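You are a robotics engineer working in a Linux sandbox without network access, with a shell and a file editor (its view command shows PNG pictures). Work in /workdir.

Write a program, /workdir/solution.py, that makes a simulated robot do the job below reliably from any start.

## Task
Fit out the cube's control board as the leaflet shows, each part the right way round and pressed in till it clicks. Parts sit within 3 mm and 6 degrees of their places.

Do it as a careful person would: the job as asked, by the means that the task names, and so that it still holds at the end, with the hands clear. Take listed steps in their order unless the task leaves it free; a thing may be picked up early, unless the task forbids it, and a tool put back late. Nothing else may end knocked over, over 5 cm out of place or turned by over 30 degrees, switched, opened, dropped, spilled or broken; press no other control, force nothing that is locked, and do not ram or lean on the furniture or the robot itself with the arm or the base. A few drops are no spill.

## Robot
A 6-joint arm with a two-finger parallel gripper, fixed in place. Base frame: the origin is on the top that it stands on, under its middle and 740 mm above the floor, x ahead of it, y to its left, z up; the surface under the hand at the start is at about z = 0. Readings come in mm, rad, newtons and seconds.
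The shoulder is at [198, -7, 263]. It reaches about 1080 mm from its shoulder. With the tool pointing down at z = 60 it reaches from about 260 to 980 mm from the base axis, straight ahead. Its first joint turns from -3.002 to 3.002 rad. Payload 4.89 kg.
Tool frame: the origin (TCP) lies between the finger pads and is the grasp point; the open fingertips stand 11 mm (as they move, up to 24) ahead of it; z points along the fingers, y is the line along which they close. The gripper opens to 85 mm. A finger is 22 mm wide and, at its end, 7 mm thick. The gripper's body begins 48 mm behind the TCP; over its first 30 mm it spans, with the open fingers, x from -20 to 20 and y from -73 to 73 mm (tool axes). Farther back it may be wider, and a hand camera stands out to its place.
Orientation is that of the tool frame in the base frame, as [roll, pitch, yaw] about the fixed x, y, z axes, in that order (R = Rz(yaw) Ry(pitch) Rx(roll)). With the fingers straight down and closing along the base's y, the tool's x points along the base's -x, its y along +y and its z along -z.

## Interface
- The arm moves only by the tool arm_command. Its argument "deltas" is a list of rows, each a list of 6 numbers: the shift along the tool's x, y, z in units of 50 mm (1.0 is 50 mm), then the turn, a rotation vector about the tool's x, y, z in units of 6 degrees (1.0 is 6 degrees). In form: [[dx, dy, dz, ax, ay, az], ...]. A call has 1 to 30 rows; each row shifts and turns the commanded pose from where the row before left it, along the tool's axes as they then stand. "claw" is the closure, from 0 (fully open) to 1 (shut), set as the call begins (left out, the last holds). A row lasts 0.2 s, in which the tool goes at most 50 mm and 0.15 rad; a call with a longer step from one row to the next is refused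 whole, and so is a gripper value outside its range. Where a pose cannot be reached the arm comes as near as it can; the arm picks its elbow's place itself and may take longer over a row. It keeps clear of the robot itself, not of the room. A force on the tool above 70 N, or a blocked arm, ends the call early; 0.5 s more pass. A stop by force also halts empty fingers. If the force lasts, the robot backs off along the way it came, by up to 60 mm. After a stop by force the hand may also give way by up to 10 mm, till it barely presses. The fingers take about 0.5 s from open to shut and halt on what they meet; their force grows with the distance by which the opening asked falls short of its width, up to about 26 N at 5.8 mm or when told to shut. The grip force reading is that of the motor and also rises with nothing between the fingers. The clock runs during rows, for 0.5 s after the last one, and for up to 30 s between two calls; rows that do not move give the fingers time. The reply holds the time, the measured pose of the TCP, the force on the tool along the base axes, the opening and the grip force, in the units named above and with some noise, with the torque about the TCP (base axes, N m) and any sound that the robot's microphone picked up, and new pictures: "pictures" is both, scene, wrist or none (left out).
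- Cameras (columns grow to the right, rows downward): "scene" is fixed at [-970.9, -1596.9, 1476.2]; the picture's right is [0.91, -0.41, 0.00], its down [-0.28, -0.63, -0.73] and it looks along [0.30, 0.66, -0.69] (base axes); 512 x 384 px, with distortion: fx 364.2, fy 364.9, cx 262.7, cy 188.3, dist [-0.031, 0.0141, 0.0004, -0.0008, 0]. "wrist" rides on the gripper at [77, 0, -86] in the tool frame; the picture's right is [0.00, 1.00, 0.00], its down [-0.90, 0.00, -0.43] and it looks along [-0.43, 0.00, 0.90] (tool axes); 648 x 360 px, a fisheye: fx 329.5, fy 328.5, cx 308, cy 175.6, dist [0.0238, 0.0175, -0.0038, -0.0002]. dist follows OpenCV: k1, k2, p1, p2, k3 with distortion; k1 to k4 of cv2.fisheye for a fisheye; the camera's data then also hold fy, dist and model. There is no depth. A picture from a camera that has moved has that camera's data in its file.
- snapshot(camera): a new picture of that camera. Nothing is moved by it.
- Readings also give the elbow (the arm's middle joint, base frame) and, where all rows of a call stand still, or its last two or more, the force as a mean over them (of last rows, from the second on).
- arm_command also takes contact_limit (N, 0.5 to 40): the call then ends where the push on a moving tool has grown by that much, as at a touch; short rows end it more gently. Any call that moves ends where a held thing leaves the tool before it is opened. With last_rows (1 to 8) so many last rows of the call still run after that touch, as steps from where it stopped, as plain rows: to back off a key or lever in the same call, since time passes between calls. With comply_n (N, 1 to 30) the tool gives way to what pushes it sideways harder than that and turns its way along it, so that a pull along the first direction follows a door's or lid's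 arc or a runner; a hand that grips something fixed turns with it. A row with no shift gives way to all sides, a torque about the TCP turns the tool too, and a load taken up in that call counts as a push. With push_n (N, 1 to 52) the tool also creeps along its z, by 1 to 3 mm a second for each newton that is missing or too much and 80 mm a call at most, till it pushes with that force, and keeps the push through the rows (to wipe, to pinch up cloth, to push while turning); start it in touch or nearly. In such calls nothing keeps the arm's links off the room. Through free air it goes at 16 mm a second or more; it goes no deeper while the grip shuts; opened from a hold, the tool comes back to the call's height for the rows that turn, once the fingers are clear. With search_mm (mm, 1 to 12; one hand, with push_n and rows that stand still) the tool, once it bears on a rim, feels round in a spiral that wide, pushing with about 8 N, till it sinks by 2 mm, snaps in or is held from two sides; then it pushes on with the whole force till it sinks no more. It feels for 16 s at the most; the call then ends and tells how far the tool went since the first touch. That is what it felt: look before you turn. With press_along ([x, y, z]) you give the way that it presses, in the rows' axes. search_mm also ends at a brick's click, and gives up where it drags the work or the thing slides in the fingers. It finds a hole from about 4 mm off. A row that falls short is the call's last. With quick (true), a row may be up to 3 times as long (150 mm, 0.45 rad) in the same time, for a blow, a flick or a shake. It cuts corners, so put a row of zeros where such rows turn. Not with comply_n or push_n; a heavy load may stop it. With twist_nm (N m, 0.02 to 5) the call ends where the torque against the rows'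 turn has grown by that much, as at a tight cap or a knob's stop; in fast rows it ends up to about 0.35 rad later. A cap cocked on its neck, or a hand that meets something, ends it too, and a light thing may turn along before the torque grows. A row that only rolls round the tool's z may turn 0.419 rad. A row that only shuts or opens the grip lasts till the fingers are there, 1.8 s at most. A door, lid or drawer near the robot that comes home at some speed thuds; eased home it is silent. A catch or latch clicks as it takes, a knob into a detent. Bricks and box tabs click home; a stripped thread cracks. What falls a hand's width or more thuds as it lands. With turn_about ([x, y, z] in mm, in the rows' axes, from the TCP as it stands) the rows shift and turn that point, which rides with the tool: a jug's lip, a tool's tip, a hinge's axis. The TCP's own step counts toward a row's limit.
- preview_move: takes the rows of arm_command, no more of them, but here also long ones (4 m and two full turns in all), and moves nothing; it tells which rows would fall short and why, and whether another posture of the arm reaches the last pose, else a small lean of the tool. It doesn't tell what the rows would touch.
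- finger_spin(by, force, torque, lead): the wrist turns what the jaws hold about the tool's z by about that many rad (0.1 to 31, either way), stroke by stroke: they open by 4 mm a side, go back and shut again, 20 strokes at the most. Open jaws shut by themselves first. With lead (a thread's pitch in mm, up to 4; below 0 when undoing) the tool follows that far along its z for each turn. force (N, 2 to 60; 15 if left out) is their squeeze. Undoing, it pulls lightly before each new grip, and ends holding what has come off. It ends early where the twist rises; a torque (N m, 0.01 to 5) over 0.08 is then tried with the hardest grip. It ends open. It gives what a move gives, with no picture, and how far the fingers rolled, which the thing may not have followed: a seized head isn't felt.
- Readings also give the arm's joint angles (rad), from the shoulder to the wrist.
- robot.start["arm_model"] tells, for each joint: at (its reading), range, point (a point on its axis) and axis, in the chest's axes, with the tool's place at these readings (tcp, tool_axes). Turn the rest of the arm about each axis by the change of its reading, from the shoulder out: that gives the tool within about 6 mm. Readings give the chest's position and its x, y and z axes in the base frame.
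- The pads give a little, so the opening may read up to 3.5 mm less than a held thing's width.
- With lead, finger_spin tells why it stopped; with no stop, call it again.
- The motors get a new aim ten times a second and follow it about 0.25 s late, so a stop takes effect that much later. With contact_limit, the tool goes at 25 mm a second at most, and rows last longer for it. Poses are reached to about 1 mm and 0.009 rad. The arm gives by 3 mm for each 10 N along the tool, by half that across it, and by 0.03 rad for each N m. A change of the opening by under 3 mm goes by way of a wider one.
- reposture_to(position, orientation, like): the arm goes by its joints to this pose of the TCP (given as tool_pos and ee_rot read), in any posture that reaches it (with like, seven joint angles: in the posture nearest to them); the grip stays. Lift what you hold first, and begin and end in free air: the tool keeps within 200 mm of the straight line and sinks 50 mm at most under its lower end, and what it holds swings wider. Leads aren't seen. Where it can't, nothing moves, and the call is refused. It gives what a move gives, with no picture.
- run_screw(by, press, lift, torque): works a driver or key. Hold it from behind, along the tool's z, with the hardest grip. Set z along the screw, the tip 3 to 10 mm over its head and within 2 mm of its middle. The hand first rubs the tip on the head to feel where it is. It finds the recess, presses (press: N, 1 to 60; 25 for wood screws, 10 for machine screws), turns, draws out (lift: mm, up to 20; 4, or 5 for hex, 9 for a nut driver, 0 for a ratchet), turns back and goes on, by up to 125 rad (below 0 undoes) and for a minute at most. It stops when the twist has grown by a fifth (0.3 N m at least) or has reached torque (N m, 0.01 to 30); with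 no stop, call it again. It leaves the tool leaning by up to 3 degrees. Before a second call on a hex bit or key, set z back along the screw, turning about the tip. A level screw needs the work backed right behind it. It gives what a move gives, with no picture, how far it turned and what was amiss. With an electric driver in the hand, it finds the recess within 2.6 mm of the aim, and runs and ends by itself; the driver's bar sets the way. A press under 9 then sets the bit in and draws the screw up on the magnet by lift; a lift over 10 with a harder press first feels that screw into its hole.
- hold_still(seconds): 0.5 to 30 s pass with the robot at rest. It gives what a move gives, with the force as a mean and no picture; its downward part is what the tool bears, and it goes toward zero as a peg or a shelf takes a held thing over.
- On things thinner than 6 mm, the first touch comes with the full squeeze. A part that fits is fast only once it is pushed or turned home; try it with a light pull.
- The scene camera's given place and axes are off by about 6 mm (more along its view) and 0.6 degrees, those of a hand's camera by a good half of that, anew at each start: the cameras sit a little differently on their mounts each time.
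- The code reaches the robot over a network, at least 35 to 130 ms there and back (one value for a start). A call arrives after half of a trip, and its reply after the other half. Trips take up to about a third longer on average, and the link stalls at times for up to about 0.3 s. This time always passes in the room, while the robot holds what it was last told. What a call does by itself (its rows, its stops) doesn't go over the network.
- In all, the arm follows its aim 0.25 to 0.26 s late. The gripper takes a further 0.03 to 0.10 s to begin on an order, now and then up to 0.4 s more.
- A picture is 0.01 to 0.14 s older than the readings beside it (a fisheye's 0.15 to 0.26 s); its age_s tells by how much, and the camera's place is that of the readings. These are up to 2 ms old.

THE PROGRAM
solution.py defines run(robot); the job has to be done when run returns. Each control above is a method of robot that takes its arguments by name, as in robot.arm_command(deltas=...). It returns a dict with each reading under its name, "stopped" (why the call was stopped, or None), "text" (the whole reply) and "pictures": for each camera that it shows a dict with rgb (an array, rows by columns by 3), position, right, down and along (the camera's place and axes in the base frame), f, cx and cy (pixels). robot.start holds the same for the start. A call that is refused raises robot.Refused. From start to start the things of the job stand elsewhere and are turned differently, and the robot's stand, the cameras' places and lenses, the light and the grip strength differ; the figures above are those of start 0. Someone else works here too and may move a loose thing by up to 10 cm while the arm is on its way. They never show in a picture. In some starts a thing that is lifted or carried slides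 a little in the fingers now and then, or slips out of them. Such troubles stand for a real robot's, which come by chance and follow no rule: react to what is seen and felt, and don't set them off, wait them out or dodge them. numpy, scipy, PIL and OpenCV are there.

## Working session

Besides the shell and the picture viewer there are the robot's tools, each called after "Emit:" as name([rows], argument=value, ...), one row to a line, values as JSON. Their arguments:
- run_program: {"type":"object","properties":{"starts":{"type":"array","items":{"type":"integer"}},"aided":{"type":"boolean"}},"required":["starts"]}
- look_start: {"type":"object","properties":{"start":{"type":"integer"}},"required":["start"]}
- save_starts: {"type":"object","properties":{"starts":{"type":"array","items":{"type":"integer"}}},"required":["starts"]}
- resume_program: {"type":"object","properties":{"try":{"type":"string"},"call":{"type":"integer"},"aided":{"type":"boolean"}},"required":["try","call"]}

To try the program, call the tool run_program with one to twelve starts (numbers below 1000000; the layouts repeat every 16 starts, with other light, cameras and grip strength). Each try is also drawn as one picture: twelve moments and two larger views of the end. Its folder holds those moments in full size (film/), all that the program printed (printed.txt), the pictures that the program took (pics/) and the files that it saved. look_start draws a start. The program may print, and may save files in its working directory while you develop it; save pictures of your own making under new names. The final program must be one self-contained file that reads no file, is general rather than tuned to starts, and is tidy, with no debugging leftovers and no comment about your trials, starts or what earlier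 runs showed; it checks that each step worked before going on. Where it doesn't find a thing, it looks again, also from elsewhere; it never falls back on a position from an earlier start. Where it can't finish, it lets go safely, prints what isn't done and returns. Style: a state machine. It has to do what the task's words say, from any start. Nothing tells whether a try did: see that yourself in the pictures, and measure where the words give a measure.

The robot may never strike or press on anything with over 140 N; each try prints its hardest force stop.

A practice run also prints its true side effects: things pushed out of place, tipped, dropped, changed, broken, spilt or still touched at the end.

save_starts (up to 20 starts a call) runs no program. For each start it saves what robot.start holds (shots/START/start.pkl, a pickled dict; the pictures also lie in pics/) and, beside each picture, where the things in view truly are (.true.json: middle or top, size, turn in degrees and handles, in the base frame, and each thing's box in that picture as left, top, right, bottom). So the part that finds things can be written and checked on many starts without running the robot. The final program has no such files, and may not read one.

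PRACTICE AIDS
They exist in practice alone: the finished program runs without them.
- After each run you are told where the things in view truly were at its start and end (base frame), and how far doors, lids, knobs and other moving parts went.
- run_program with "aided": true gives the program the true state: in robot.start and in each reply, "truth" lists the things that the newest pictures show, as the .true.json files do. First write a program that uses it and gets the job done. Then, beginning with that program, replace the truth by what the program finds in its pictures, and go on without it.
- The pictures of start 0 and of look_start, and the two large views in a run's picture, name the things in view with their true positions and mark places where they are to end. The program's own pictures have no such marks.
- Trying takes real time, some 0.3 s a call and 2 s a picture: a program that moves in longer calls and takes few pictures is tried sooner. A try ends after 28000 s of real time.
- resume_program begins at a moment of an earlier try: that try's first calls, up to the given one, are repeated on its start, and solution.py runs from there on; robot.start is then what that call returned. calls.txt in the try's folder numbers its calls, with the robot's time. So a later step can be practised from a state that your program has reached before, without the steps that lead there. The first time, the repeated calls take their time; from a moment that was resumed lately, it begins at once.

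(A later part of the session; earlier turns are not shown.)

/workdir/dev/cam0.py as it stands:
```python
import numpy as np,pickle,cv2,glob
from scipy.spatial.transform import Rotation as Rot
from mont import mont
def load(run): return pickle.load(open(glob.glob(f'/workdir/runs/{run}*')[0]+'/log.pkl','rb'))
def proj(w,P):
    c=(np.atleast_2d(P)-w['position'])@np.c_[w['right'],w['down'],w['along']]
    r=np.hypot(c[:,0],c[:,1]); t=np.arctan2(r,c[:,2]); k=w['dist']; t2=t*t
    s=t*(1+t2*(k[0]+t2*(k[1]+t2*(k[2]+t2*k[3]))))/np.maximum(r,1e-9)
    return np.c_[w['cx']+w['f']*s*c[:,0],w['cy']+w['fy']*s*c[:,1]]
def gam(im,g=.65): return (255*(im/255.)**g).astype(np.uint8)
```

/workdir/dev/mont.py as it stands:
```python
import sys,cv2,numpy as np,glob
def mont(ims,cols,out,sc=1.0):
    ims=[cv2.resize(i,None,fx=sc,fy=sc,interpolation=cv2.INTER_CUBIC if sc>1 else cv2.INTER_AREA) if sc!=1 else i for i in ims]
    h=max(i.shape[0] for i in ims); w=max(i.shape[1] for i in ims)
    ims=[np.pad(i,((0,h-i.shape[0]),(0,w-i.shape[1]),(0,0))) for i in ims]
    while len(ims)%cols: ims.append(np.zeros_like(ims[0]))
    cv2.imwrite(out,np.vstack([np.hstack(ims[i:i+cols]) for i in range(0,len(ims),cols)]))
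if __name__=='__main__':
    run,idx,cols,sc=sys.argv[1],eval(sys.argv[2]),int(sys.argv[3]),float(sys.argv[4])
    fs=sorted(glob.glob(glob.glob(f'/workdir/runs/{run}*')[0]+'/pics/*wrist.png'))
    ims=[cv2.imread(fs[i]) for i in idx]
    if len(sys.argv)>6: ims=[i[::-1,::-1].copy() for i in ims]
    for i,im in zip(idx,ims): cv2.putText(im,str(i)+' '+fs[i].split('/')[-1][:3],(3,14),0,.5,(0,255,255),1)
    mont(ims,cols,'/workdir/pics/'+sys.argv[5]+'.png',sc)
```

```bash
cd /workdir; cut -c1-420 runs/005*/printed.txt | sed 's/  */ /g' | head -95
```

```text
1 t 2.8 aim [ 100. -520. 60.] err [ 1.1 -0.1 0.6] [0.03 0. 0.02] F [-0.1, -0.4, 0.3] None
2 zero 3.6 [101.1, -520.0, 60.7] [179.97 0. 180.02] F [-0.1, -0.04, -0.23] T [0.0, 0.01, 0.02] w 85.3 0.0 
3 zero 4.4 [101.1, -520.0, 60.7] [179.97 0. 180.02] F [-0.27, -0.04, -0.03] T [0.0, -0.01, -0.02] w 85.3 0.1 
4 zero 5.2 [101.1, -520.0, 60.6] [179.97 0. 180.02] F [0.01, 0.11, -0.14] T [0.0, 0.02, 0.01] w 85.3 0.0 
5 +0.3x 6.0 [101.1, -520.0, 60.7] [179.97 0. 180.02] F [-0.2, 0.1, -1.4] T [0.0, 0.03, -0.03] w 85.3 0.0 
6 +0.3x 6.8 [101.1, -520.0, 60.7] [179.97 0. 180.02] F [0.3, 0.1, 0.7] T [0.02, 0.01, 0.0] w 85.3 0.1 
7 +0.3x 7.6 [101.1, -520.0, 60.7] [179.97 0. 180.02] F [-0.2, -0.5, 0.0] T [-0.03, 0.02, 0.05] w 85.3 0.1 
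8 +1x 8.4 [101.8, -520.5, 60.1] [179.97 0. 180.02] F [0.0, 0.2, -0.3] T [-0.01, 0.01, 0.0] w 85.3 0.2 
9 +1x 9.2 [102.7, -520.8, 60.1] [179.97 0. 180.02] F [0.4, -0.1, 0.0] T [-0.05, 0.0, 0.02] w 85.3 0.1 
10 +1x 10.2 [104.0, -520.4, 60.1] [179.97 0. 180.02] F [-0.3, -0.4, 0.1] T [-0.01, 0.0, 0.02] w 85.3 0.1 
11 +5x 10.9 [108.7, -520.2, 60.0] [179.97 0. 180.02] F [0.1, -0.6, 0.4] T [-0.01, 0.0, -0.02] w 85.3 0.0 
12 +5x 11.8 [113.9, -520.3, 60.0] [179.97 0. 180.02] F [-0.4, -1.3, -0.4] T [0.0, -0.02, -0.01] w 85.3 0.0 
13 +5x 12.6 [119.2, -520.4, 59.9] [179.97 0. 180.02] F [-0.5, 0.8, -0.2] T [0.01, 0.0, 0.04] w 85.3 0.0 
14 -30y 13.4 [119.5, -550.6, 59.7] [179.91 0. 180.02] F [0.1, 0.4, 0.6] T [0.02, 0.0, -0.02] w 85.3 0.1 
15 zero 14.2 [119.9, -550.9, 59.5] [179.97 0. 180.02] F [0.0, -0.13, 0.16] T [-0.01, -0.01, 0.0] w 85.3 0.1 
16 -30y 15.0 [119.3, -580.9, 59.1] [179.91 0. 180.02] F [-0.2, 0.7, 0.1] T [-0.01, -0.01, -0.03] w 85.3 0.0 
17 zero 15.8 [119.1, -580.7, 59.2] [179.97 0. 180.02] F [0.39, -0.02, -0.09] T [0.01, 0.02, -0.01] w 85.3 0.0 
18 -30y 16.6 [119.2, -610.0, 59.0] [179.91 0. 180.02] F [-0.2, 0.4, -0.3] T [-0.01, 0.03, 0.0] w 85.3 0.1 
19 zero 17.4 [119.1, -610.2, 58.9] [179.97 0. 180.02] F [-0.21, -0.04, -0.06] T [0.0, -0.03, 0.0] w 85.3 0.0 
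20 to 100 -520 50 18.6 [100.4, -520.7, 50.2] [-1.7979e+02 6.0000e-02 -1.8002e+02] F [0.1, 1.2, -0.1] T [-0.02, 0.01, 0.01] w 85.3 0.1 
21 to 100 -520 50 19.4 [99.9, -519.6, 50.6] [-179.97 0. 179.97] F [-0.8, -0.2, -0.6] T [0.0, -0.01, 0.0] w 85.3 0.0 
22 to 100 -520 50 20.2 [99.6, -520.5, 49.4] [-179.97 0. 179.97] F [-0.5, 0.9, -0.1] T [0.0, -0.02, 0.02] w 85.3 0.2 
23 open85 21.2 [99.6, -520.5, 49.5] [-179.97 0. 179.97] F [-0.03, -0.01, -0.05] T [0.03, 0.01, 0.0] w 85.3 0.1 
24 touch 25.7 [99.6, -519.9, 10.9] [-179.97 0. 179.97] F [0.3, -0.7, -0.4] T [0.01, 0.0, 0.01] w 85.3 0.3 stopped in row 19: the force on the tool changed by as much as was asked; the commanded pose now lies on the row's line, as far along as the tool got ["stopped in row 19: the force on the tool changed by as much as was asked; the commanded pose now lies on the row's line, as far along as the tool got"]
25 still 26.9 [99.6, -519.9, 10.9] [-179.97 0. 179.97] F [0.13, -0.13, 0.27] T [0.02, -0.02, 0.03] w 85.3 0.0 
26 down1 28.3 [99.6, -520.0, 10.8] [-179.97 0. 179.97] F [0.2, -0.01, 2.53] T [0.06, 0.01, -0.03] w 85.3 0.4 
27 down2 29.7 [99.6, -520.0, 10.7] [-179.97 0. 179.97] F [0.29, 2.32, 8.22] T [0.08, 0.04, 0.01] w 85.8 1.0 
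28 up 30.5 [99.7, -519.4, 31.4] [-179.97 0. 179.97] F [-0.1, -0.7, 0.1] T [-0.04, 0.0, -0.01] w 85.2 0.1 
29 open60 31.7 [99.8, -519.5, 32.6] [-179.97 0. 179.97] F [0.1, -0.08, 0.19] T [0.01, -0.04, 0.02] w 60.0 0.1 
30 touch 34.5 [100.3, -519.2, 18.7] [-179.97 0. 179.97] F [-1.0, 0.8, 0.0] T [0.0, 0.02, -0.01] w 60.0 0.4 stopped in row 11: the force on the tool changed by as much as was asked; the commanded pose now lies on the row's line, as far along as the tool got ["stopped in row 11: the force on the tool changed by as much as was asked; the commanded pose now lies on the row's line, as far along as the tool got"]
31 still 35.8 [100.3, -519.2, 18.7] [-179.97 0. 179.97] F [-0.25, 0.02, 0.29] T [0.0, -0.03, -0.02] w 60.0 0.2 
32 down1 37.1 [100.3, -519.3, 18.6] [-179.97 0. 179.97] F [0.16, 0.59, 2.9] T [0.02, 0.02, 0.0] w 60.4 0.7 
33 down2 38.6 [100.3, -519.5, 18.4] [179.91 0. 179.97] F [0.74, 1.5, 7.77] T [0.1, 0.0, -0.01] w 60.6 2.0 
34 up 39.4 [99.9, -520.0, 32.3] [-179.97 0. 179.97] F [0.8, 0.1, -0.6] T [0.01, -0.02, -0.02] w 59.9 0.1 
35 open40 40.6 [99.9, -520.1, 32.3] [-179.97 0. 179.97] F [0.13, -0.19, 0.22] T [0.03, 0.0, 0.04] w 40.0 0.1 
36 touch 43.0 [99.9, -520.7, 22.5] [-179.97 0. 179.97] F [0.1, 0.7, -0.1] T [-0.01, -0.02, 0.02] w 40.0 0.1 stopped in row 9: the force on the tool changed by as much as was asked; the commanded pose now lies on the row's line, as far along as the tool got ["stopped in row 9: the force on the tool changed by as much as was asked; the commanded pose now lies on the row's line, as far along as the tool got"]
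37 still 44.2 [99.9, -520.8, 22.6] [-179.97 0. 179.97] F [-0.03, 0.01, 0.33] T [0.04, 0.0, -0.04] w 40.0 0.0 
38 down1 45.6 [100.0, -520.2, 22.5] [-179.97 0. 179.97] F [0.17, 0.79, 2.97] T [0.03, 0.02, 0.0] w 40.0 0.0 
39 down2 47.0 [100.0, -520.4, 22.4] [-179.97 0. 179.97] F [-0.09, 1.61, 7.98] T [0.07, -0.02, 0.02] w 40.5 1.1 
40 up 47.8 [100.1, -519.9, 31.8] [-179.97 0. 179.97] F [-0.1, 0.7, -0.4] T [-0.02, 0.0, -0.03] w 40.4 0.0 
41 open20 49.0 [100.2, -520.1, 32.0] [-179.97 0. 179.97] F [0.04, -0.07, 0.01] T [-0.05, -0.01, 0.01] w 20.0 0.0 
42 touch 51.3 [99.2, -519.7, 24.3] [-179.97 0. 179.97] F [0.2, -0.5, 0.4] T [-0.01, 0.04, -0.03] w 20.0 0.1 stopped in row 8: the force on the tool changed by as much as was asked; the commanded pose now lies on the row's line, as far along as the tool got ["stopped in row 8: the force on the tool changed by as much as was asked; the commanded pose now lies on the row's line, as far along as the tool got"]
43 still 52.5 [99.2, -519.7, 24.3] [-179.97 0. 179.97] F [0.26, -0.04, 0.2] T [0.0, -0.01, 0.0] w 20.0 0.1 
44 down1 53.9 [99.2, -519.7, 24.3] [-179.97 0. 179.97] F [0.0, 0.65, 3.08] T [0.05, -0.01, -0.01] w 20.0 0.1 
45 down2 55.3 [99.2, -519.7, 24.3] [-179.97 0. 179.97] F [0.27, 2.39, 8.2] T [0.08, -0.01, 0.01] w 20.6 0.5 
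46 up 56.1 [100.5, -519.9, 32.4] [-179.97 0. 179.97] F [-0.5, 0.4, 0.9] T [0.0, -0.01, 0.0] w 19.8 0.1 
47 open0 57.3 [100.4, -519.9, 32.5] [-179.97 0. 179.97] F [0.1, -0.12, 0.0] T [0.0, -0.02, 0.03] w 0.0 19.7 
48 touch 59.4 [100.4, -520.1, 24.1] [-179.97 0. 179.97] F [-0.6, -0.1, 0.5] T [-0.02, -0.04, -0.02] w 0.0 20.3 stopped in row 7: the force on the tool changed by as much as was asked; the commanded pose now lies on the row's line, as far along as the tool got ["stopped in row 7: the force on the tool changed by as much as was asked; the commanded pose now lies on the row's line, as far along as the tool got"]
49 still 60.6 [100.4, -520.1, 24.2] [-179.97 0. 179.97] F [0.07, -0.19, 0.39] T [0.0, 0.02, -0.01] w 0.0 19.6 
50 down1 62.1 [100.4, -520.2, 24.0] [-179.97 0. 179.97] F [0.03, 0.21, 2.37] T [0.02, 0.0, 0.0] w 0.0 19.7 
51 down2 63.5 [100.4, -520.2, 24.0] [-179.97 0. 179.97] F [0.2, 2.14, 8.24] T [0.02, 0.0, 0.0] w 0.0 20.0 
52 up 64.3 [100.4, -519.7, 31.3] [-179.97 0. 179.97] F [0.1, 0.3, -0.8] T [-0.04, 0.0, -0.01] w 0.0 20.2 
53 t 67.1 aim [ 34. -428. 80.] err [0.5 0.1 1. ] [0.13 0.06 0.13] F [0.1, -1.1, 0.7] None
54 reg down 67.9 [34.1, -428.1, 72.4] [ 1.7991e+02 -1.1000e-01 1.5413e+02] F [-0.7, 0.0, -0.3] T [0.01, 0.02, -0.01] w 44.0 0.0 ["out of reach, approached as far as the arm can: row 1 (row 1: the arm would meet the robot's body; short by 9.0 mm and 0.0 rad)"]
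55 fine 68.7 [34.1, -428.0, 72.2] [ 1.7991e+02 -1.1000e-01 1.5413e+02] F [0.0, 0.1, -0.4] T [0.02, -0.01, 0.03] w 44.0 0.1 ["out of reach, approached as far as the arm can: row 1 (row 1: the arm would meet the robot's body; short by 45.0 mm and 0.0 rad)"]
56 grip 69.9 [34.1, -428.1, 72.2] [ 1.7991e+02 -1.1000e-01 1.5413e+02] F [0.05, 0.07, 0.21] T [0.05, 0.01, -0.01] w 0.0 21.1 
58 t 77.9 aim [ 311.8 -501.8 78. ] err [-0.1 -0.15 -0.5 ] [0.21 0. 0.11] F [0.2, 0.4, -0.1] None
59 above (311.8, -501.75, 56) 78.7 [312.2, -501.5, 56.6] [-1.7968e+02 1.1000e-01 1.1000e-01] F [0.4, 0.1, -0.3] T [-0.02, 0.0, 0.01] w 0.0 20.6 
60 fine 79.5 [311.8, -502.1, 55.6] [179.62 -0.23 -0.4 ] F [0.1, 0.1, 0.8] T [0.0, 0.0, 0.03] w 0.0 21.4 
61 touch 82.1 [310.6, -501.7, 48.5] [179.62 -0.23 -0.4 ] F [0.2, -0.2, 1.7] T [-0.01, 0.0, 0.0] w 0.0 20.9 stopped in row 10: the force on the tool changed by as much as was asked; the commanded pose now lies on the row's line, as far along as the tool got ["stopped in row 10: the force on the tool changed by as much as was asked; the commanded pose now lies on the row's line, as far along as the tool got"]
62 push 83.3 [310.7, -501.8, 48.4] [ 1.7968e+02 -6.0000e-02 -4.0000e-01] F [-0.07, 0.64, 4.13] T [0.06, 0.1, -0.01] w 0.0 21.1 
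63 push 84.5 [310.7, -501.8, 48.3] [ 1.7962e+02 -1.1000e-01 -4.0000e-01] F [-0.29, 1.87, 7.96] T [0.08, 0.07, 0.01] w 0.0 15.7 
64 push 85.7 [310.7, -501.8, 48.3] [ 1.7962e+02 -1.1000e-01 -4.0000e-01] F [-0.68, 2.73, 10.41] T [0.1, 0.1, 0.0] w 0.0 15.7 
65 push 86.9 [310.9, -501.7, 47.8] [ 1.7962e+02 -1.1000e-01 -2.9000e-01] F [-0.95, 4.14, 14.35] T [0.13, 0.06, 0.1] w 0.0 15.7 
66 push 88.2 [310.9, -501.7, 47.8] [ 1.7962e+02 -1.1000e-01 -2.9000e-01] F [-1.72, 5.63, 18.25] T [0.12, 0.03, 0.1] w 0.0 15.9 
67 push 89.4 [310.9, -501.6, 47.8] [ 1.7962e+02 -1.7000e-01 -2.3000e-01] F [-1.9, 6.04, 20.82] T [0.15, 0.11, 0.03] w 0.0 15.8 
68 push 90.6 [310.9, -501.6, 47.7] [ 1.7951e+02 -1.7000e-01 -2.3000e-01] F [-2.12, 7.64, 25.35] T [0.12, 0.05, 0.09] w 0.0 15.5 
69 push 91.8 [310.9, -501.6, 47.6] [ 1.7962e+02 -1.7000e-01 -2.3000e-01] F [-2.51, 8.78, 28.59] T [0.15, 0.04, 0.11] w 0.0 16.1 
70 push 93.0 [310.9, -501.5, 47.6] [ 1.7951e+02 -1.7000e-01 -2.3000e-01] F [-2.65, 9.49, 31.49] T [0.17, 0.03, 0.1] w 0.0 16.0 
71 push 94.3 [310.9, -501.7, 47.5] [ 1.7951e+02 -1.7000e-01 -2.3000e-01] F [-2.95, 10.35, 35.75] T [0.2, 0.07, 0.14] w 0.0 15.9 
72 ease 95.5 [310.9, -501.7, 47.4] [ 1.7951e+02 -1.7000e-01 -2.3000e-01] F [-1.2, 4.09, 13.25] T [-0.1, 0.08, 0.16] w 0.0 15.6 
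73 open 97.1 [310.9, -501.7, 47.4] [ 1.7951e+02 -1.7000e-01 -1.1000e-01] F [0.35, -0.36, -0.71] T [0.0, 0.03, 0.01] w 36.1 0.0 
74 up 98.3 [311.7, -502.1, 81.7] [ 1.7951e+02 -1.7000e-01 -1.1000e-01] F [0.0, 0.7, -0.7] T [-0.02, 0.03, -0.01] w 36.1 0.0 
[{'name': 'control board', 'centre': [300.0, -480.0, 19.0], 'size': [304.0, 184.0, 38.0], 'yaw': -90.0, 'tilt': 0, 'foot_top_z': [0.0, 38.0]}]
76 t 106.9 aim [ 284. -265. 80.] err [0.5 0.3 1. ] [ 0.21 0.27 -0.22] F [0.0, -0.8, -0.6] None
77 driver down 108.1 [284.4, -264.6, 27.7] [ 179.91 0.23 -148.22] F [0.2, -0.6, 0.6] T [0.0, 0.01, 0.01] w 43.9 0.0 
78 fine 108.9 [284.0, -265.4, 28.2] [-1.7968e+02 -1.7000e-01 -1.4771e+02] F [0.0, 0.3, 0.9] T [-0.02, 0.0, 0.02] w 43.9 0.0 
79 grip 110.1 [284.0, -265.3, 28.1] [-1.7968e+02 -1.7000e-01 -1.4771e+02] F [0.19, -0.01, -0.11] T [-0.04, 0.0, 0.01] w 28.0 25.8 
80 t 112.7 aim [ 291.7 -404. 78. ] err [0.1 0.1 0.4] [-0.02 -0.11 0.21] F [-0.1, -0.4, -0.3] None
81 above (291.7, -404, 56) 113.5 [291.9, -403.9, 56.5] [1.8002e+02 1.1000e-01 1.7968e+02] F [-0.5, 0.7, -0.8] T [0.0, 0.02, -0.03] w 28.0 25.7 
82 fine 114.3 [291.1, -404.2, 54.4] [ 179.79 -0.4 -179.79] F [-0.5, 0.2, 0.4] T [-0.01, 0.02, 0.03] w 28.0 25.8 
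83 touch 116.2 [291.1, -404.8, 50.8] [ 179.79 -0.4 -179.79] F [0.6, 0.0, -0.3] T [0.01, -0.03, 0.01] w 28.0 25.3 stopped in row 6: the force on the tool changed by as much as was asked; the commanded pose now lies on the row's line, as far along as the tool got ["stopped in row 6: the force on the tool changed by as much as was asked; the commanded pose now lies on the row's line, as far along as the tool got"]
84 push 117.4 [291.0, -404.7, 50.7] [ 179.91 -0.23 -179.79] F [2.88, -0.12, 2.1] T [0.0, -0.04, 0.03] w 28.0 25.1 
85 push 118.6 [291.4, -404.4, 48.4] [ 179.79 -0.23 -179.91] F [3.33, -0.58, 0.62] T [0.0, -0.05, 0.0] w 28.0 25.4 
86 push 119.8 [291.7, -404.1, 46.8] [ 179.68 -0.29 -179.91] F [0.88, 0.79, 2.09] T [0.04, -0.03, -0.01] w 28.0 26.1 
87 push 121.0 [291.5, -404.0, 46.6] [179.91 0. 179.97] F [2.2, 0.34, 5.32] T [-0.03, -0.08, -0.03] w 28.0 26.0 
88 push 122.2 [291.6, -404.0, 46.6] [-1.8002e+02 -1.1000e-01 1.7997e+02] F [-1.0, 3.57, 11.01] T [-0.01, -0.02, -0.05] w 28.0 25.1 
89 push 123.4 [291.6, -403.9, 46.6] [-1.8002e+02 -1.1000e-01 1.7997e+02] F [-1.41, 4.55, 14.01] T [-0.02, -0.1, 0.01] w 28.0 26.4 
90 push 124.6 [291.5, -404.0, 46.5] [ 179.91 0. -179.91] F [-0.45, 8.6, 20.47] T [0.07, -0.06, -0.1] w 28.0 25.5 
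91 push 125.8 [291.5, -404.0, 46.5] [ 1.7991e+02 -1.1000e-01 -1.7991e+02] F [-1.04, 9.2, 23.13] T [0.02, -0.07, -0.04] w 28.0 25.3 
92 push 127.0 [291.6, -404.0, 46.4] [-1.8002e+02 -1.1000e-01 -1.7991e+02] F [-0.71, 10.4, 26.19] T [0.05, 0.01, -0.1] w 28.0 26.0 
93 push 128.2 [291.4, -404.4, 46.1] [ 1.7939e+02 -1.1000e-01 -1.8002e+02] F [-1.62, 11.59, 31.23] T [0.31, -0.07, -0.02] w 28.0 25.4 
94 push 129.4 [291.5, -404.1, 42.4] [ 179.68 0. -179.97] F [2.27, 7.96, 24.45] T [0.19, -0.05, -0.08] w 28.0 25.7 ['heard: snap']
95 push 130.6 [291.2, -404.2, 41.0] [ 179.68 0. -179.97] F [2.12, 7.42, 24.55] T [0.18, -0.03, -0.09] w 27.8 25.5 
96 push 131.8 [291.4, -404.2, 40.4] [ 1.7979e+02 -1.1000e-01 -1.7997e+02] F [-0.7, 9.57, 27.75] T [0.13, 0.0, -0.04] w 27.8 25.9 
```

```bash
cd /workdir; cat > dev/showlog.py <<'EOF'
import sys,numpy as np
from cam0 import load
STD={'stopped','text','t','tool_pos','ee_rot','ft_force','torque','grip_width','grasp_force','joint angles','elbow',"joints allow a turn about the tool's z of",'chest position','chest axes','truth','pictures','mean force'}
L=load(sys.argv[1])
for i in eval(sys.argv[2]):
    if i>=len(L): break
    o=L[i]; e=[l[:int(sys.argv[3])] for l in o['text'].split('\n') if l.split(':')[0] not in STD]
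    f=lambda v:' '.join(f'{x:.1f}' for x in v)
    print(i,o['t'],'|',f(o['tool_pos']),'| F',f(o.get('mean force',o['ft_force'])),'| w',o['grip_width'],*e)
EOF
python3 dev/showlog.py 005 "range(96,158)" 18; python3 -c "
import pickle
L=pickle.load(open('runs/005_start0/log.pkl','rb')); print(L[94].get('heard'))
for i,o in enumerate(L):
    for t in o.get('truth',[]):
        if t['centre'][2]>22 and t['name']!='leaflet': print(i,t['name'],t['centre'],t['foot_top_z'],t['yaw'],t['tilt'])
"; ls runs/005_start0/pics/*wrist.png | wc -l; python3 dev/mont.py 005 "[5,9,15,16,17,18,19,20,21,24,25,28,29,30]" 3 1 a r
```

```text
96 131.8 | 291.4 -404.2 40.4 | F -0.7 9.6 27.8 | w 27.8
97 133.1 | 291.4 -404.2 40.3 | F -0.9 10.2 29.5 | w 27.8
98 134.2 | 291.4 -404.2 40.3 | F 2.8 0.7 8.4 | w 27.8
99 136.3 | 291.4 -404.2 40.3 | F -0.1 -0.2 0.3 | w 36.1
100 137.5 | 290.6 -403.7 76.9 | F 0.4 -0.3 -0.2 | w 36.1
101 141.1 | 159.9 -714.1 80.6 | F -0.0 -0.4 -0.4 | w 33.2
102 142.3 | 158.7 -712.9 33.8 | F 0.3 -0.2 0.3 | w 33.2
103 143.1 | 158.6 -712.8 34.0 | F -0.6 -0.7 -0.5 | w 33.2
104 144.3 | 158.6 -712.8 34.0 | F -0.2 0.1 0.3 | w 16.8
105 149.9 | 365.6 -404.9 84.6 | F -0.0 -0.1 -0.1 | w 16.8
106 150.7 | 366.4 -403.4 61.6 | F 0.5 0.1 -0.4 | w 16.8
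107 151.5 | 366.1 -404.5 62.8 | F 0.6 -0.6 0.0 | w 16.8
108 154.8 | 367.2 -403.8 50.8 | F 0.1 1.4 -1.1 | w 16.8 heard: snap stopped in row 13:
109 156.0 | 367.2 -403.9 50.8 | F 1.1 4.0 3.0 | w 16.8
110 157.2 | 367.2 -403.9 50.8 | F 0.6 4.5 6.0 | w 16.8
111 158.4 | 367.2 -403.9 50.8 | F 0.1 5.9 10.6 | w 16.8
112 159.6 | 367.2 -404.0 50.8 | F -0.5 7.5 14.1 | w 16.8
113 160.8 | 367.2 -404.0 50.8 | F -1.1 8.3 19.3 | w 16.8
114 162.0 | 367.2 -404.0 50.7 | F -1.5 9.0 22.4 | w 16.8
115 163.2 | 367.2 -404.0 50.7 | F -1.9 9.4 25.2 | w 16.8
116 164.4 | 367.0 -404.2 49.2 | F -1.6 9.8 25.7 | w 16.8
117 165.6 | 367.2 -404.0 48.6 | F -1.9 10.5 28.7 | w 16.8
118 166.8 | 367.2 -404.0 48.5 | F -2.6 11.4 33.5 | w 16.8
119 168.0 | 367.2 -404.0 48.6 | F -0.3 6.2 11.6 | w 16.8
120 170.3 | 367.3 -404.3 49.6 | F 0.2 0.1 0.4 | w 25.3 heard: pop
121 171.5 | 366.8 -403.9 85.0 | F 0.3 0.1 0.2 | w 25.3
122 178.1 | 171.3 -581.6 110.6 | F -0.3 -0.2 -0.9 | w 25.3
123 179.5 | 162.6 -586.0 81.1 | F 0.1 0.0 -0.2 | w 36.0
124 180.7 | 162.6 -586.3 35.1 | F -0.2 0.4 1.4 | w 36.0
125 181.5 | 162.0 -585.0 35.5 | F 0.2 -0.6 0.3 | w 36.0
126 182.9 | 162.0 -585.0 35.4 | F -0.0 -0.0 0.2 | w 20.0
127 185.7 | 359.6 -551.9 86.3 | F 0.6 -0.2 -0.7 | w 20.0
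128 186.5 | 361.5 -551.2 62.7 | F 0.5 -0.6 0.1 | w 20.0
129 187.3 | 361.6 -551.2 62.9 | F -0.2 0.3 -0.3 | w 20.0
130 189.3 | 362.4 -552.1 58.4 | F -0.3 0.0 1.2 | w 20.0 stopped in row 7: 
131 190.6 | 362.4 -552.1 58.2 | F -0.5 0.7 2.8 | w 20.0
132 191.8 | 361.8 -552.0 57.7 | F -1.5 1.2 5.6 | w 20.0
133 192.9 | 361.4 -551.8 56.4 | F -1.4 0.9 6.5 | w 20.0
134 194.2 | 361.7 -552.0 55.6 | F -3.2 3.1 9.0 | w 20.0
135 195.3 | 361.5 -551.9 55.0 | F -1.4 2.2 10.5 | w 20.0
136 196.5 | 361.5 -552.1 53.0 | F -1.8 2.3 8.5 | w 20.0 heard: snap
137 197.8 | 361.6 -551.9 51.7 | F -3.5 3.5 9.1 | w 20.0
138 199.0 | 361.6 -552.0 51.6 | F -4.1 4.1 12.3 | w 20.0
139 200.2 | 361.6 -552.0 51.6 | F -4.3 4.9 14.9 | w 20.0
140 201.4 | 361.6 -552.0 51.4 | F -4.6 6.1 19.4 | w 20.0
141 202.6 | 361.5 -551.9 51.4 | F -2.6 6.2 21.0 | w 20.0
142 203.8 | 361.8 -552.3 50.8 | F -3.1 7.3 25.1 | w 20.0
143 205.0 | 362.0 -552.2 49.8 | F -2.8 7.7 26.0 | w 20.0
144 206.2 | 362.1 -552.0 48.2 | F -2.8 7.8 25.4 | w 20.0
145 207.4 | 362.1 -551.9 48.2 | F -1.4 3.1 9.8 | w 20.0
146 209.1 | 362.1 -551.8 48.4 | F 0.0 -0.2 0.3 | w 28.2
147 210.3 | 362.7 -552.1 84.3 | F -0.6 -0.6 -0.2 | w 28.2
148 213.1 | 425.3 -714.8 79.4 | F 0.1 -0.3 -0.5 | w 34.2
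149 214.3 | 425.2 -715.2 27.3 | F 0.2 -0.6 -0.2 | w 34.2
150 215.1 | 425.1 -715.1 26.8 | F 0.3 -0.2 -0.2 | w 34.2
151 216.3 | 425.1 -715.1 27.1 | F -0.2 0.3 0.9 | w 17.4
152 220.3 | 240.2 -404.6 75.4 | F 0.2 -0.0 -0.3 | w 17.4
153 221.2 | 242.5 -403.5 67.9 | F -0.2 0.3 -0.5 | w 17.4
154 221.9 | 241.2 -404.1 67.8 | F -0.7 -0.9 -0.3 | w 17.4
155 225.7 | 241.3 -403.7 54.0 | F -0.1 -0.4 -0.9 | w 17.4 heard: snap stopped in row 16:
156 226.9 | 241.3 -403.7 54.0 | F -0.5 0.0 -0.1 | w 17.4
157 228.1 | 241.3 -403.7 54.0 | F -0.6 1.6 5.9 | w 17.4
snap
80 red driver module [292.0, -404.0, 63.0] [50.0, 76.0] -90.0 1
81 red driver module [292.0, -404.0, 41.0] [28.0, 54.0] -90.0 1
82 red driver module [291.0, -404.0, 39.0] [26.0, 52.0] -90.0 1
83 red driver module [291.0, -405.0, 35.0] [22.0, 48.0] -90.0 1
84 red driver module [291.0, -405.0, 35.0] [22.0, 48.0] -89.0 1
85 red driver module [292.0, -404.0, 33.0] [20.0, 46.0] -90.0 1
86 red driver module [292.0, -404.0, 32.0] [19.0, 44.0] -90.0 1
87 red driver module [292.0, -404.0, 31.0] [19.0, 44.0] -90.0 1
88 red driver module [292.0, -404.0, 31.0] [19.0, 44.0] -90.0 1
89 red driver module [292.0, -404.0, 31.0] [19.0, 44.0] -90.0 1
90 red driver module [292.0, -404.0, 31.0] [19.0, 44.0] -90.0 1
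91 red driver module [292.0, -404.0, 31.0] [19.0, 44.0] -90.0 1
92 red driver module [292.0, -404.0, 31.0] [18.0, 44.0] -90.0 1
93 red driver module [292.0, -404.0, 31.0] [18.0, 44.0] -90.0 1
94 red driver module [292.0, -404.0, 29.0] [17.0, 42.0] -90.0 0
95 red driver module [292.0, -404.0, 29.0] [17.0, 42.0] -90.0 0
96 red driver module [292.0, -404.0, 29.0] [17.0, 42.0] -90.0 0
97 red driver module [292.0, -404.0, 29.0] [17.0, 42.0] -90.0 0
98 red driver module [292.0, -404.0, 29.0] [17.0, 42.0] -90.0 0
99 red driver module [292.0, -404.0, 29.0] [17.0, 42.0] -90.0 0
100 red driver module [292.0, -404.0, 29.0] [17.0, 42.0] -90.0 0
101 red driver module [292.0, -404.0, 29.0] [17.0, 42.0] -90.0 0
102 red driver module [292.0, -404.0, 29.0] [17.0, 42.0] -90.0 0
103 red driver module [292.0, -404.0, 29.0] [17.0, 42.0] -90.0 0
105 green terminal block [365.0, -405.0, 63.0] [51.0, 75.0] -90.0 1
106 green terminal block [366.0, -403.0, 40.0] [28.0, 52.0] -90.0 1
107 red driver module [292.0, -404.0, 29.0] [17.0, 42.0] -90.0 0
107 green terminal block [366.0, -404.0, 41.0] [29.0, 53.0] -90.0 1
108 red driver module [292.0, -404.0, 29.0] [17.0, 42.0] -90.0 0
108 green terminal block [367.0, -404.0, 29.0] [17.0, 41.0] -90.0 0
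109 red driver module [292.0, -404.0, 29.0] [17.0, 42.0] -90.0 0
109 green terminal block [367.0, -404.0, 29.0] [17.0, 41.0] -90.0 0
110 red driver module [292.0, -404.0, 29.0] [17.0, 42.0] -90.0 0
110 green terminal block [367.0, -404.0, 29.0] [17.0, 41.0] -90.0 0
111 red driver module [292.0, -404.0, 29.0] [17.0, 42.0] -90.0 0
111 green terminal block [367.0, -404.0, 29.0] [17.0, 41.0] -90.0 0
112 red driver module [292.0, -404.0, 29.0] [17.0, 42.0] -90.0 0
112 green terminal block [367.0, -404.0, 29.0] [17.0, 41.0] -90.0 0
113 red driver module [292.0, -404.0, 29.0] [17.0, 42.0] -90.0 0
113 green terminal block [367.0, -404.0, 29.0] [17.0, 41.0] -90.0 0
114 red driver module [292.0, -404.0, 29.0] [17.0, 42.0] -90.0 0
114 green terminal block [367.0, -404.0, 29.0] [17.0, 41.0] -90.0 0
115 red driver module [292.0, -404.0, 29.0] [17.0, 42.0] -90.0 0
115 green terminal block [367.0, -404.0, 29.0] [17.0, 41.0] -90.0 0
116 red driver module [292.0, -404.0, 29.0] [17.0, 42.0] -90.0 0
116 green terminal block [367.0, -404.0, 29.0] [17.0, 41.0] -90.0 0
117 red driver module [292.0, -404.0, 29.0] [17.0, 42.0] -90.0 0
117 green terminal block [367.0, -404.0, 29.0] [17.0, 41.0] -90.0 0
118 red driver module [292.0, -404.0, 29.0] [17.0, 42.0] -90.0 0
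118 green terminal block [367.0, -404.0, 29.0] [17.0, 41.0] -90.0 0
119 red driver module [292.0, -404.0, 29.0] [17.0, 42.0] -90.0 0
119 green terminal block [367.0, -404.0, 29.0] [17.0, 41.0] -90.0 0
120 red driver module [292.0, -404.0, 29.0] [17.0, 42.0] -90.0 0
120 green terminal block [367.0, -404.0, 30.0] [18.0, 42.0] -90.0 0
121 red driver module [292.0, -404.0, 29.0] [17.0, 42.0] -90.0 0
121 green terminal block [367.0, -404.0, 30.0] [18.0, 42.0] -90.0 0
122 red driver module [292.0, -404.0, 29.0] [17.0, 42.0] -90.0 0
122 green terminal block [367.0, -404.0, 30.0] [18.0, 42.0] -90.0 0
123 red driver module [292.0, -404.0, 29.0] [17.0, 42.0] -90.0 0
123 green terminal block [367.0, -404.0, 30.0] [18.0, 42.0] -90.0 0
124 red driver module [292.0, -404.0, 29.0] [17.0, 42.0] -90.0 0
124 green terminal block [367.0, -404.0, 30.0] [18.0, 42.0] -90.0 0
125 red driver module [292.0, -404.0, 29.0] [17.0, 42.0] -90.0 0
125 green terminal block [367.0, -404.0, 30.0] [18.0, 42.0] -90.0 0
126 red driver module [292.0, -404.0, 29.0] [17.0, 42.0] -90.0 0
126 green terminal block [367.0, -404.0, 30.0] [18.0, 42.0] -90.0 0
127 red driver module [292.0, -404.0, 29.0] [17.0, 42.0] -90.0 0
127 green terminal block [367.0, -404.0, 30.0] [18.0, 42.0] -90.0 0
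127 teal relay [360.0, -552.0, 64.0] [51.0, 77.0] -90.0 1
128 red driver module [292.0, -404.0, 29.0] [17.0, 42.0] -90.0 0
128 green terminal block [367.0, -404.0, 30.0] [18.0, 42.0] -90.0 0
128 teal relay [362.0, -551.0, 41.0] [28.0, 54.0] -90.0 0
129 red driver module [292.0, -404.0, 29.0] [17.0, 42.0] -90.0 0
129 green terminal block [367.0, -404.0, 30.0] [18.0, 42.0] -90.0 0
129 teal relay [362.0, -551.0, 41.0] [28.0, 54.0] -90.0 0
130 red driver module [292.0, -404.0, 29.0] [17.0, 42.0] -90.0 0
130 green terminal block [367.0, -404.0, 30.0] [18.0, 42.0] -90.0 0
130 teal relay [363.0, -552.0, 36.0] [23.0, 49.0] -90.0 0
131 red driver module [292.0, -404.0, 29.0] [17.0, 42.0] -90.0 0
131 green terminal block [367.0, -404.0, 30.0] [18.0, 42.0] -90.0 0
131 teal relay [363.0, -552.0, 36.0] [23.0, 49.0] -90.0 0
132 red driver module [292.0, -404.0, 29.0] [17.0, 42.0] -90.0 0
132 green terminal block [367.0, -404.0, 30.0] [18.0, 42.0] -90.0 0
132 teal relay [362.0, -552.0, 36.0] [22.0, 49.0] -90.0 1
133 red driver module [292.0, -404.0, 29.0] [17.0, 42.0] -90.0 0
133 green terminal block [367.0, -404.0, 30.0] [18.0, 42.0] -90.0 0
133 teal relay [362.0, -552.0, 34.0] [21.0, 47.0] -90.0 1
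134 red driver module [292.0, -404.0, 29.0] [17.0, 42.0] -90.0 0
134 green terminal block [367.0, -404.0, 30.0] [18.0, 42.0] -90.0 0
134 teal relay [362.0, -552.0, 34.0] [20.0, 47.0] -90.0 0
135 red driver module [292.0, -404.0, 29.0] [17.0, 42.0] -90.0 0
135 green terminal block [367.0, -404.0, 30.0] [18.0, 42.0] -90.0 0
135 teal relay [362.0, -552.0, 33.0] [20.0, 46.0] -90.0 1
136 red driver module [292.0, -404.0, 29.0] [17.0, 42.0] -90.0 0
136 green terminal block [367.0, -404.0, 30.0] [18.0, 42.0] -90.0 0
136 teal relay [362.0, -552.0, 31.0] [18.0, 44.0] -90.0 1
137 red driver module [292.0, -404.0, 29.0] [17.0, 42.0] -90.0 0
137 green terminal block [367.0, -404.0, 30.0] [18.0, 42.0] -90.0 0
137 teal relay [362.0, -552.0, 30.0] [16.0, 43.0] -90.0 0
138 red driver module [292.0, -404.0, 29.0] [17.0, 42.0] -90.0 0
138 green terminal block [367.0, -404.0, 30.0] [18.0, 42.0] -90.0 0
138 teal relay [362.0, -552.0, 29.0] [16.0, 43.0] -90.0 0
139 red driver module [292.0, -404.0, 29.0] [17.0, 42.0] -90.0 0
139 green terminal block [367.0, -404.0, 30.0] [18.0, 42.0] -90.0 0
139 teal relay [362.0, -552.0, 29.0] [16.0, 43.0] -90.0 0
140 red driver module [292.0, -404.0, 29.0] [17.0, 42.0] -90.0 0
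140 green terminal block [367.0, -404.0, 30.0] [18.0, 42.0] -90.0 0
140 teal relay [362.0, -552.0, 29.0] [16.0, 42.0] -90.0 0
141 red driver module [292.0, -404.0, 29.0] [17.0, 42.0] -90.0 0
141 green terminal block [367.0, -404.0, 30.0] [18.0, 42.0] -90.0 0
141 teal relay [362.0, -552.0, 29.0] [16.0, 42.0] -90.0 1
142 red driver module [292.0, -404.0, 29.0] [17.0, 42.0] -90.0 0
142 green terminal block [367.0, -404.0, 30.0] [18.0, 42.0] -90.0 0
142 teal relay [362.0, -552.0, 29.0] [16.0, 42.0] -90.0 0
143 red driver module [292.0, -404.0, 29.0] [17.0, 42.0] -90.0 0
143 green terminal block [367.0, -404.0, 30.0] [18.0, 42.0] -90.0 0
143 teal relay [362.0, -552.0, 29.0] [16.0, 42.0] -90.0 0
144 red driver module [292.0, -404.0, 29.0] [17.0, 42.0] -90.0 0
144 green terminal block [367.0, -404.0, 30.0] [18.0, 42.0] -90.0 0
144 teal relay [362.0, -552.0, 29.0] [16.0, 42.0] -90.0 0
145 red driver module [292.0, -404.0, 29.0] [17.0, 42.0] -90.0 0
145 green terminal block [367.0, -404.0, 30.0] [18.0, 42.0] -90.0 0
145 teal relay [362.0, -552.0, 29.0] [16.0, 42.0] -90.0 0
146 red driver module [292.0, -404.0, 29.0] [17.0, 42.0] -90.0 0
146 green terminal block [367.0, -404.0, 30.0] [18.0, 42.0] -90.0 0
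146 teal relay [362.0, -552.0, 29.0] [16.0, 43.0] -90.0 0
147 red driver module [292.0, -404.0, 29.0] [17.0, 42.0] -90.0 0
147 green terminal block [367.0, -404.0, 30.0] [18.0, 42.0] -90.0 0
147 teal relay [362.0, -552.0, 29.0] [16.0, 43.0] -90.0 0
148 red driver module [292.0, -404.0, 29.0] [17.0, 42.0] -90.0 0
148 green terminal block [367.0, -404.0, 30.0] [18.0, 42.0] -90.0 0
148 teal relay [362.0, -552.0, 29.0] [16.0, 43.0] -90.0 0
149 red driver module [292.0, -404.0, 29.0] [17.0, 42.0] -90.0 0
149 green terminal block [367.0, -404.0, 30.0] [18.0, 42.0] -90.0 0
149 teal relay [362.0, -552.0, 29.0] [16.0, 43.0] -90.0 0
150 red driver module [292.0, -404.0, 29.0] [17.0, 42.0] -90.0 0
150 green terminal block [367.0, -404.0, 30.0] [18.0, 42.0] -90.0 0
150 teal relay [362.0, -552.0, 29.0] [16.0, 43.0] -90.0 0
151 teal relay [362.0, -552.0, 29.0] [16.0, 43.0] -90.0 0
152 teal relay [362.0, -552.0, 29.0] [16.0, 43.0] -90.0 0
152 grey knob [241.0, -405.0, 56.0] [48.0, 64.0] 99.0 0
153 teal relay [362.0, -552.0, 29.0] [16.0, 43.0] -90.0 0
153 grey knob [243.0, -404.0, 49.0] [41.0, 57.0] 99.0 1
154 red driver module [292.0, -404.0, 29.0] [17.0, 42.0] -90.0 0
154 green terminal block [367.0, -404.0, 30.0] [18.0, 42.0] -90.0 0
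154 teal relay [362.0, -552.0, 29.0] [16.0, 43.0] -90.0 0
155 red driver module [292.0, -404.0, 29.0] [17.0, 42.0] -90.0 0
155 green terminal block [367.0, -404.0, 30.0] [18.0, 42.0] -90.0 0
155 teal relay [362.0, -552.0, 29.0] [16.0, 42.0] -90.0 0
156 red driver module [292.0, -404.0, 29.0] [17.0, 42.0] -90.0 0
156 green terminal block [367.0, -404.0, 30.0] [18.0, 42.0] -90.0 0
156 teal relay [362.0, -552.0, 29.0] [16.0, 42.0] -90.0 0
157 red driver module [292.0, -404.0, 29.0] [17.0, 42.0] -90.0 0
157 green terminal block [367.0, -404.0, 30.0] [18.0, 42.0] -90.0 0
157 teal relay [362.0, -552.0, 29.0] [16.0, 42.0] -90.0 0
158 red driver module [292.0, -404.0, 29.0] [17.0, 42.0] -90.0 0
158 green terminal block [367.0, -404.0, 30.0] [18.0, 42.0] -90.0 0
158 teal relay [362.0, -552.0, 29.0] [16.0, 42.0] -90.0 0
159 red driver module [292.0, -404.0, 29.0] [17.0, 42.0] -90.0 0
159 green terminal block [367.0, -404.0, 30.0] [18.0, 42.0] -90.0 0
159 teal relay [362.0, -552.0, 29.0] [16.0, 42.0] -90.0 0
160 red driver module [292.0, -404.0, 29.0] [17.0, 42.0] -90.0 0
160 green terminal block [367.0, -404.0, 30.0] [18.0, 42.0] -90.0 0
160 teal relay [362.0, -552.0, 29.0] [16.0, 42.0] -90.0 0
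161 red driver module [292.0, -404.0, 29.0] [17.0, 42.0] -90.0 0
161 green terminal block [367.0, -404.0, 30.0] [18.0, 42.0] -90.0 0
161 teal relay [362.0, -552.0, 29.0] [16.0, 42.0] -90.0 0
162 red driver module [292.0, -404.0, 29.0] [17.0, 42.0] -90.0 0
162 green terminal block [367.0, -404.0, 30.0] [18.0, 42.0] -90.0 0
162 teal relay [362.0, -552.0, 29.0] [16.0, 42.0] -90.0 0
163 red driver module [292.0, -404.0, 29.0] [17.0, 42.0] -90.0 0
163 green terminal block [367.0, -404.0, 30.0] [18.0, 42.0] -90.0 0
163 teal relay [362.0, -552.0, 29.0] [16.0, 43.0] -90.0 0
164 red driver module [292.0, -404.0, 29.0] [17.0, 42.0] -90.0 0
164 green terminal block [367.0, -404.0, 30.0] [18.0, 42.0] -90.0 0
164 teal relay [362.0, -552.0, 29.0] [16.0, 43.0] -90.0 0
165 red driver module [292.0, -404.0, 29.0] [17.0, 42.0] -90.0 0
165 green terminal block [367.0, -404.0, 30.0] [18.0, 42.0] -90.0 0
165 teal relay [362.0, -552.0, 30.0] [16.0, 43.0] -90.0 0
166 red driver module [292.0, -404.0, 29.0] [17.0, 42.0] -90.0 0
166 green terminal block [367.0, -404.0, 30.0] [18.0, 42.0] -90.0 0
166 teal relay [362.0, -552.0, 30.0] [16.0, 43.0] -90.0 0
167 red driver module [292.0, -404.0, 29.0] [17.0, 42.0] -90.0 0
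167 green terminal block [367.0, -404.0, 30.0] [18.0, 42.0] -90.0 0
167 teal relay [362.0, -552.0, 30.0] [17.0, 43.0] -90.0 0
168 red driver module [292.0, -404.0, 29.0] [17.0, 42.0] -90.0 0
168 green terminal block [367.0, -404.0, 30.0] [18.0, 42.0] -90.0 0
168 teal relay [362.0, -552.0, 30.0] [17.0, 43.0] -90.0 0
169 red driver module [292.0, -404.0, 29.0] [17.0, 42.0] -90.0 0
169 green terminal block [367.0, -404.0, 30.0] [18.0, 42.0] -90.0 0
169 teal relay [362.0, -552.0, 30.0] [17.0, 43.0] -90.0 0
170 red driver module [292.0, -404.0, 29.0] [17.0, 42.0] -90.0 0
170 grey knob [242.0, -404.0, 35.0] [27.0, 43.0] 112.0 0
171 red driver module [292.0, -404.0, 29.0] [17.0, 42.0] -90.0 0
171 grey knob [242.0, -404.0, 35.0] [27.0, 43.0] 112.0 0
172 red driver module [292.0, -404.0, 29.0] [17.0, 42.0] -90.0 0
172 green terminal block [367.0, -404.0, 30.0] [18.0, 42.0] -90.0 0
172 teal relay [362.0, -552.0, 30.0] [17.0, 43.0] -90.0 0
31
```

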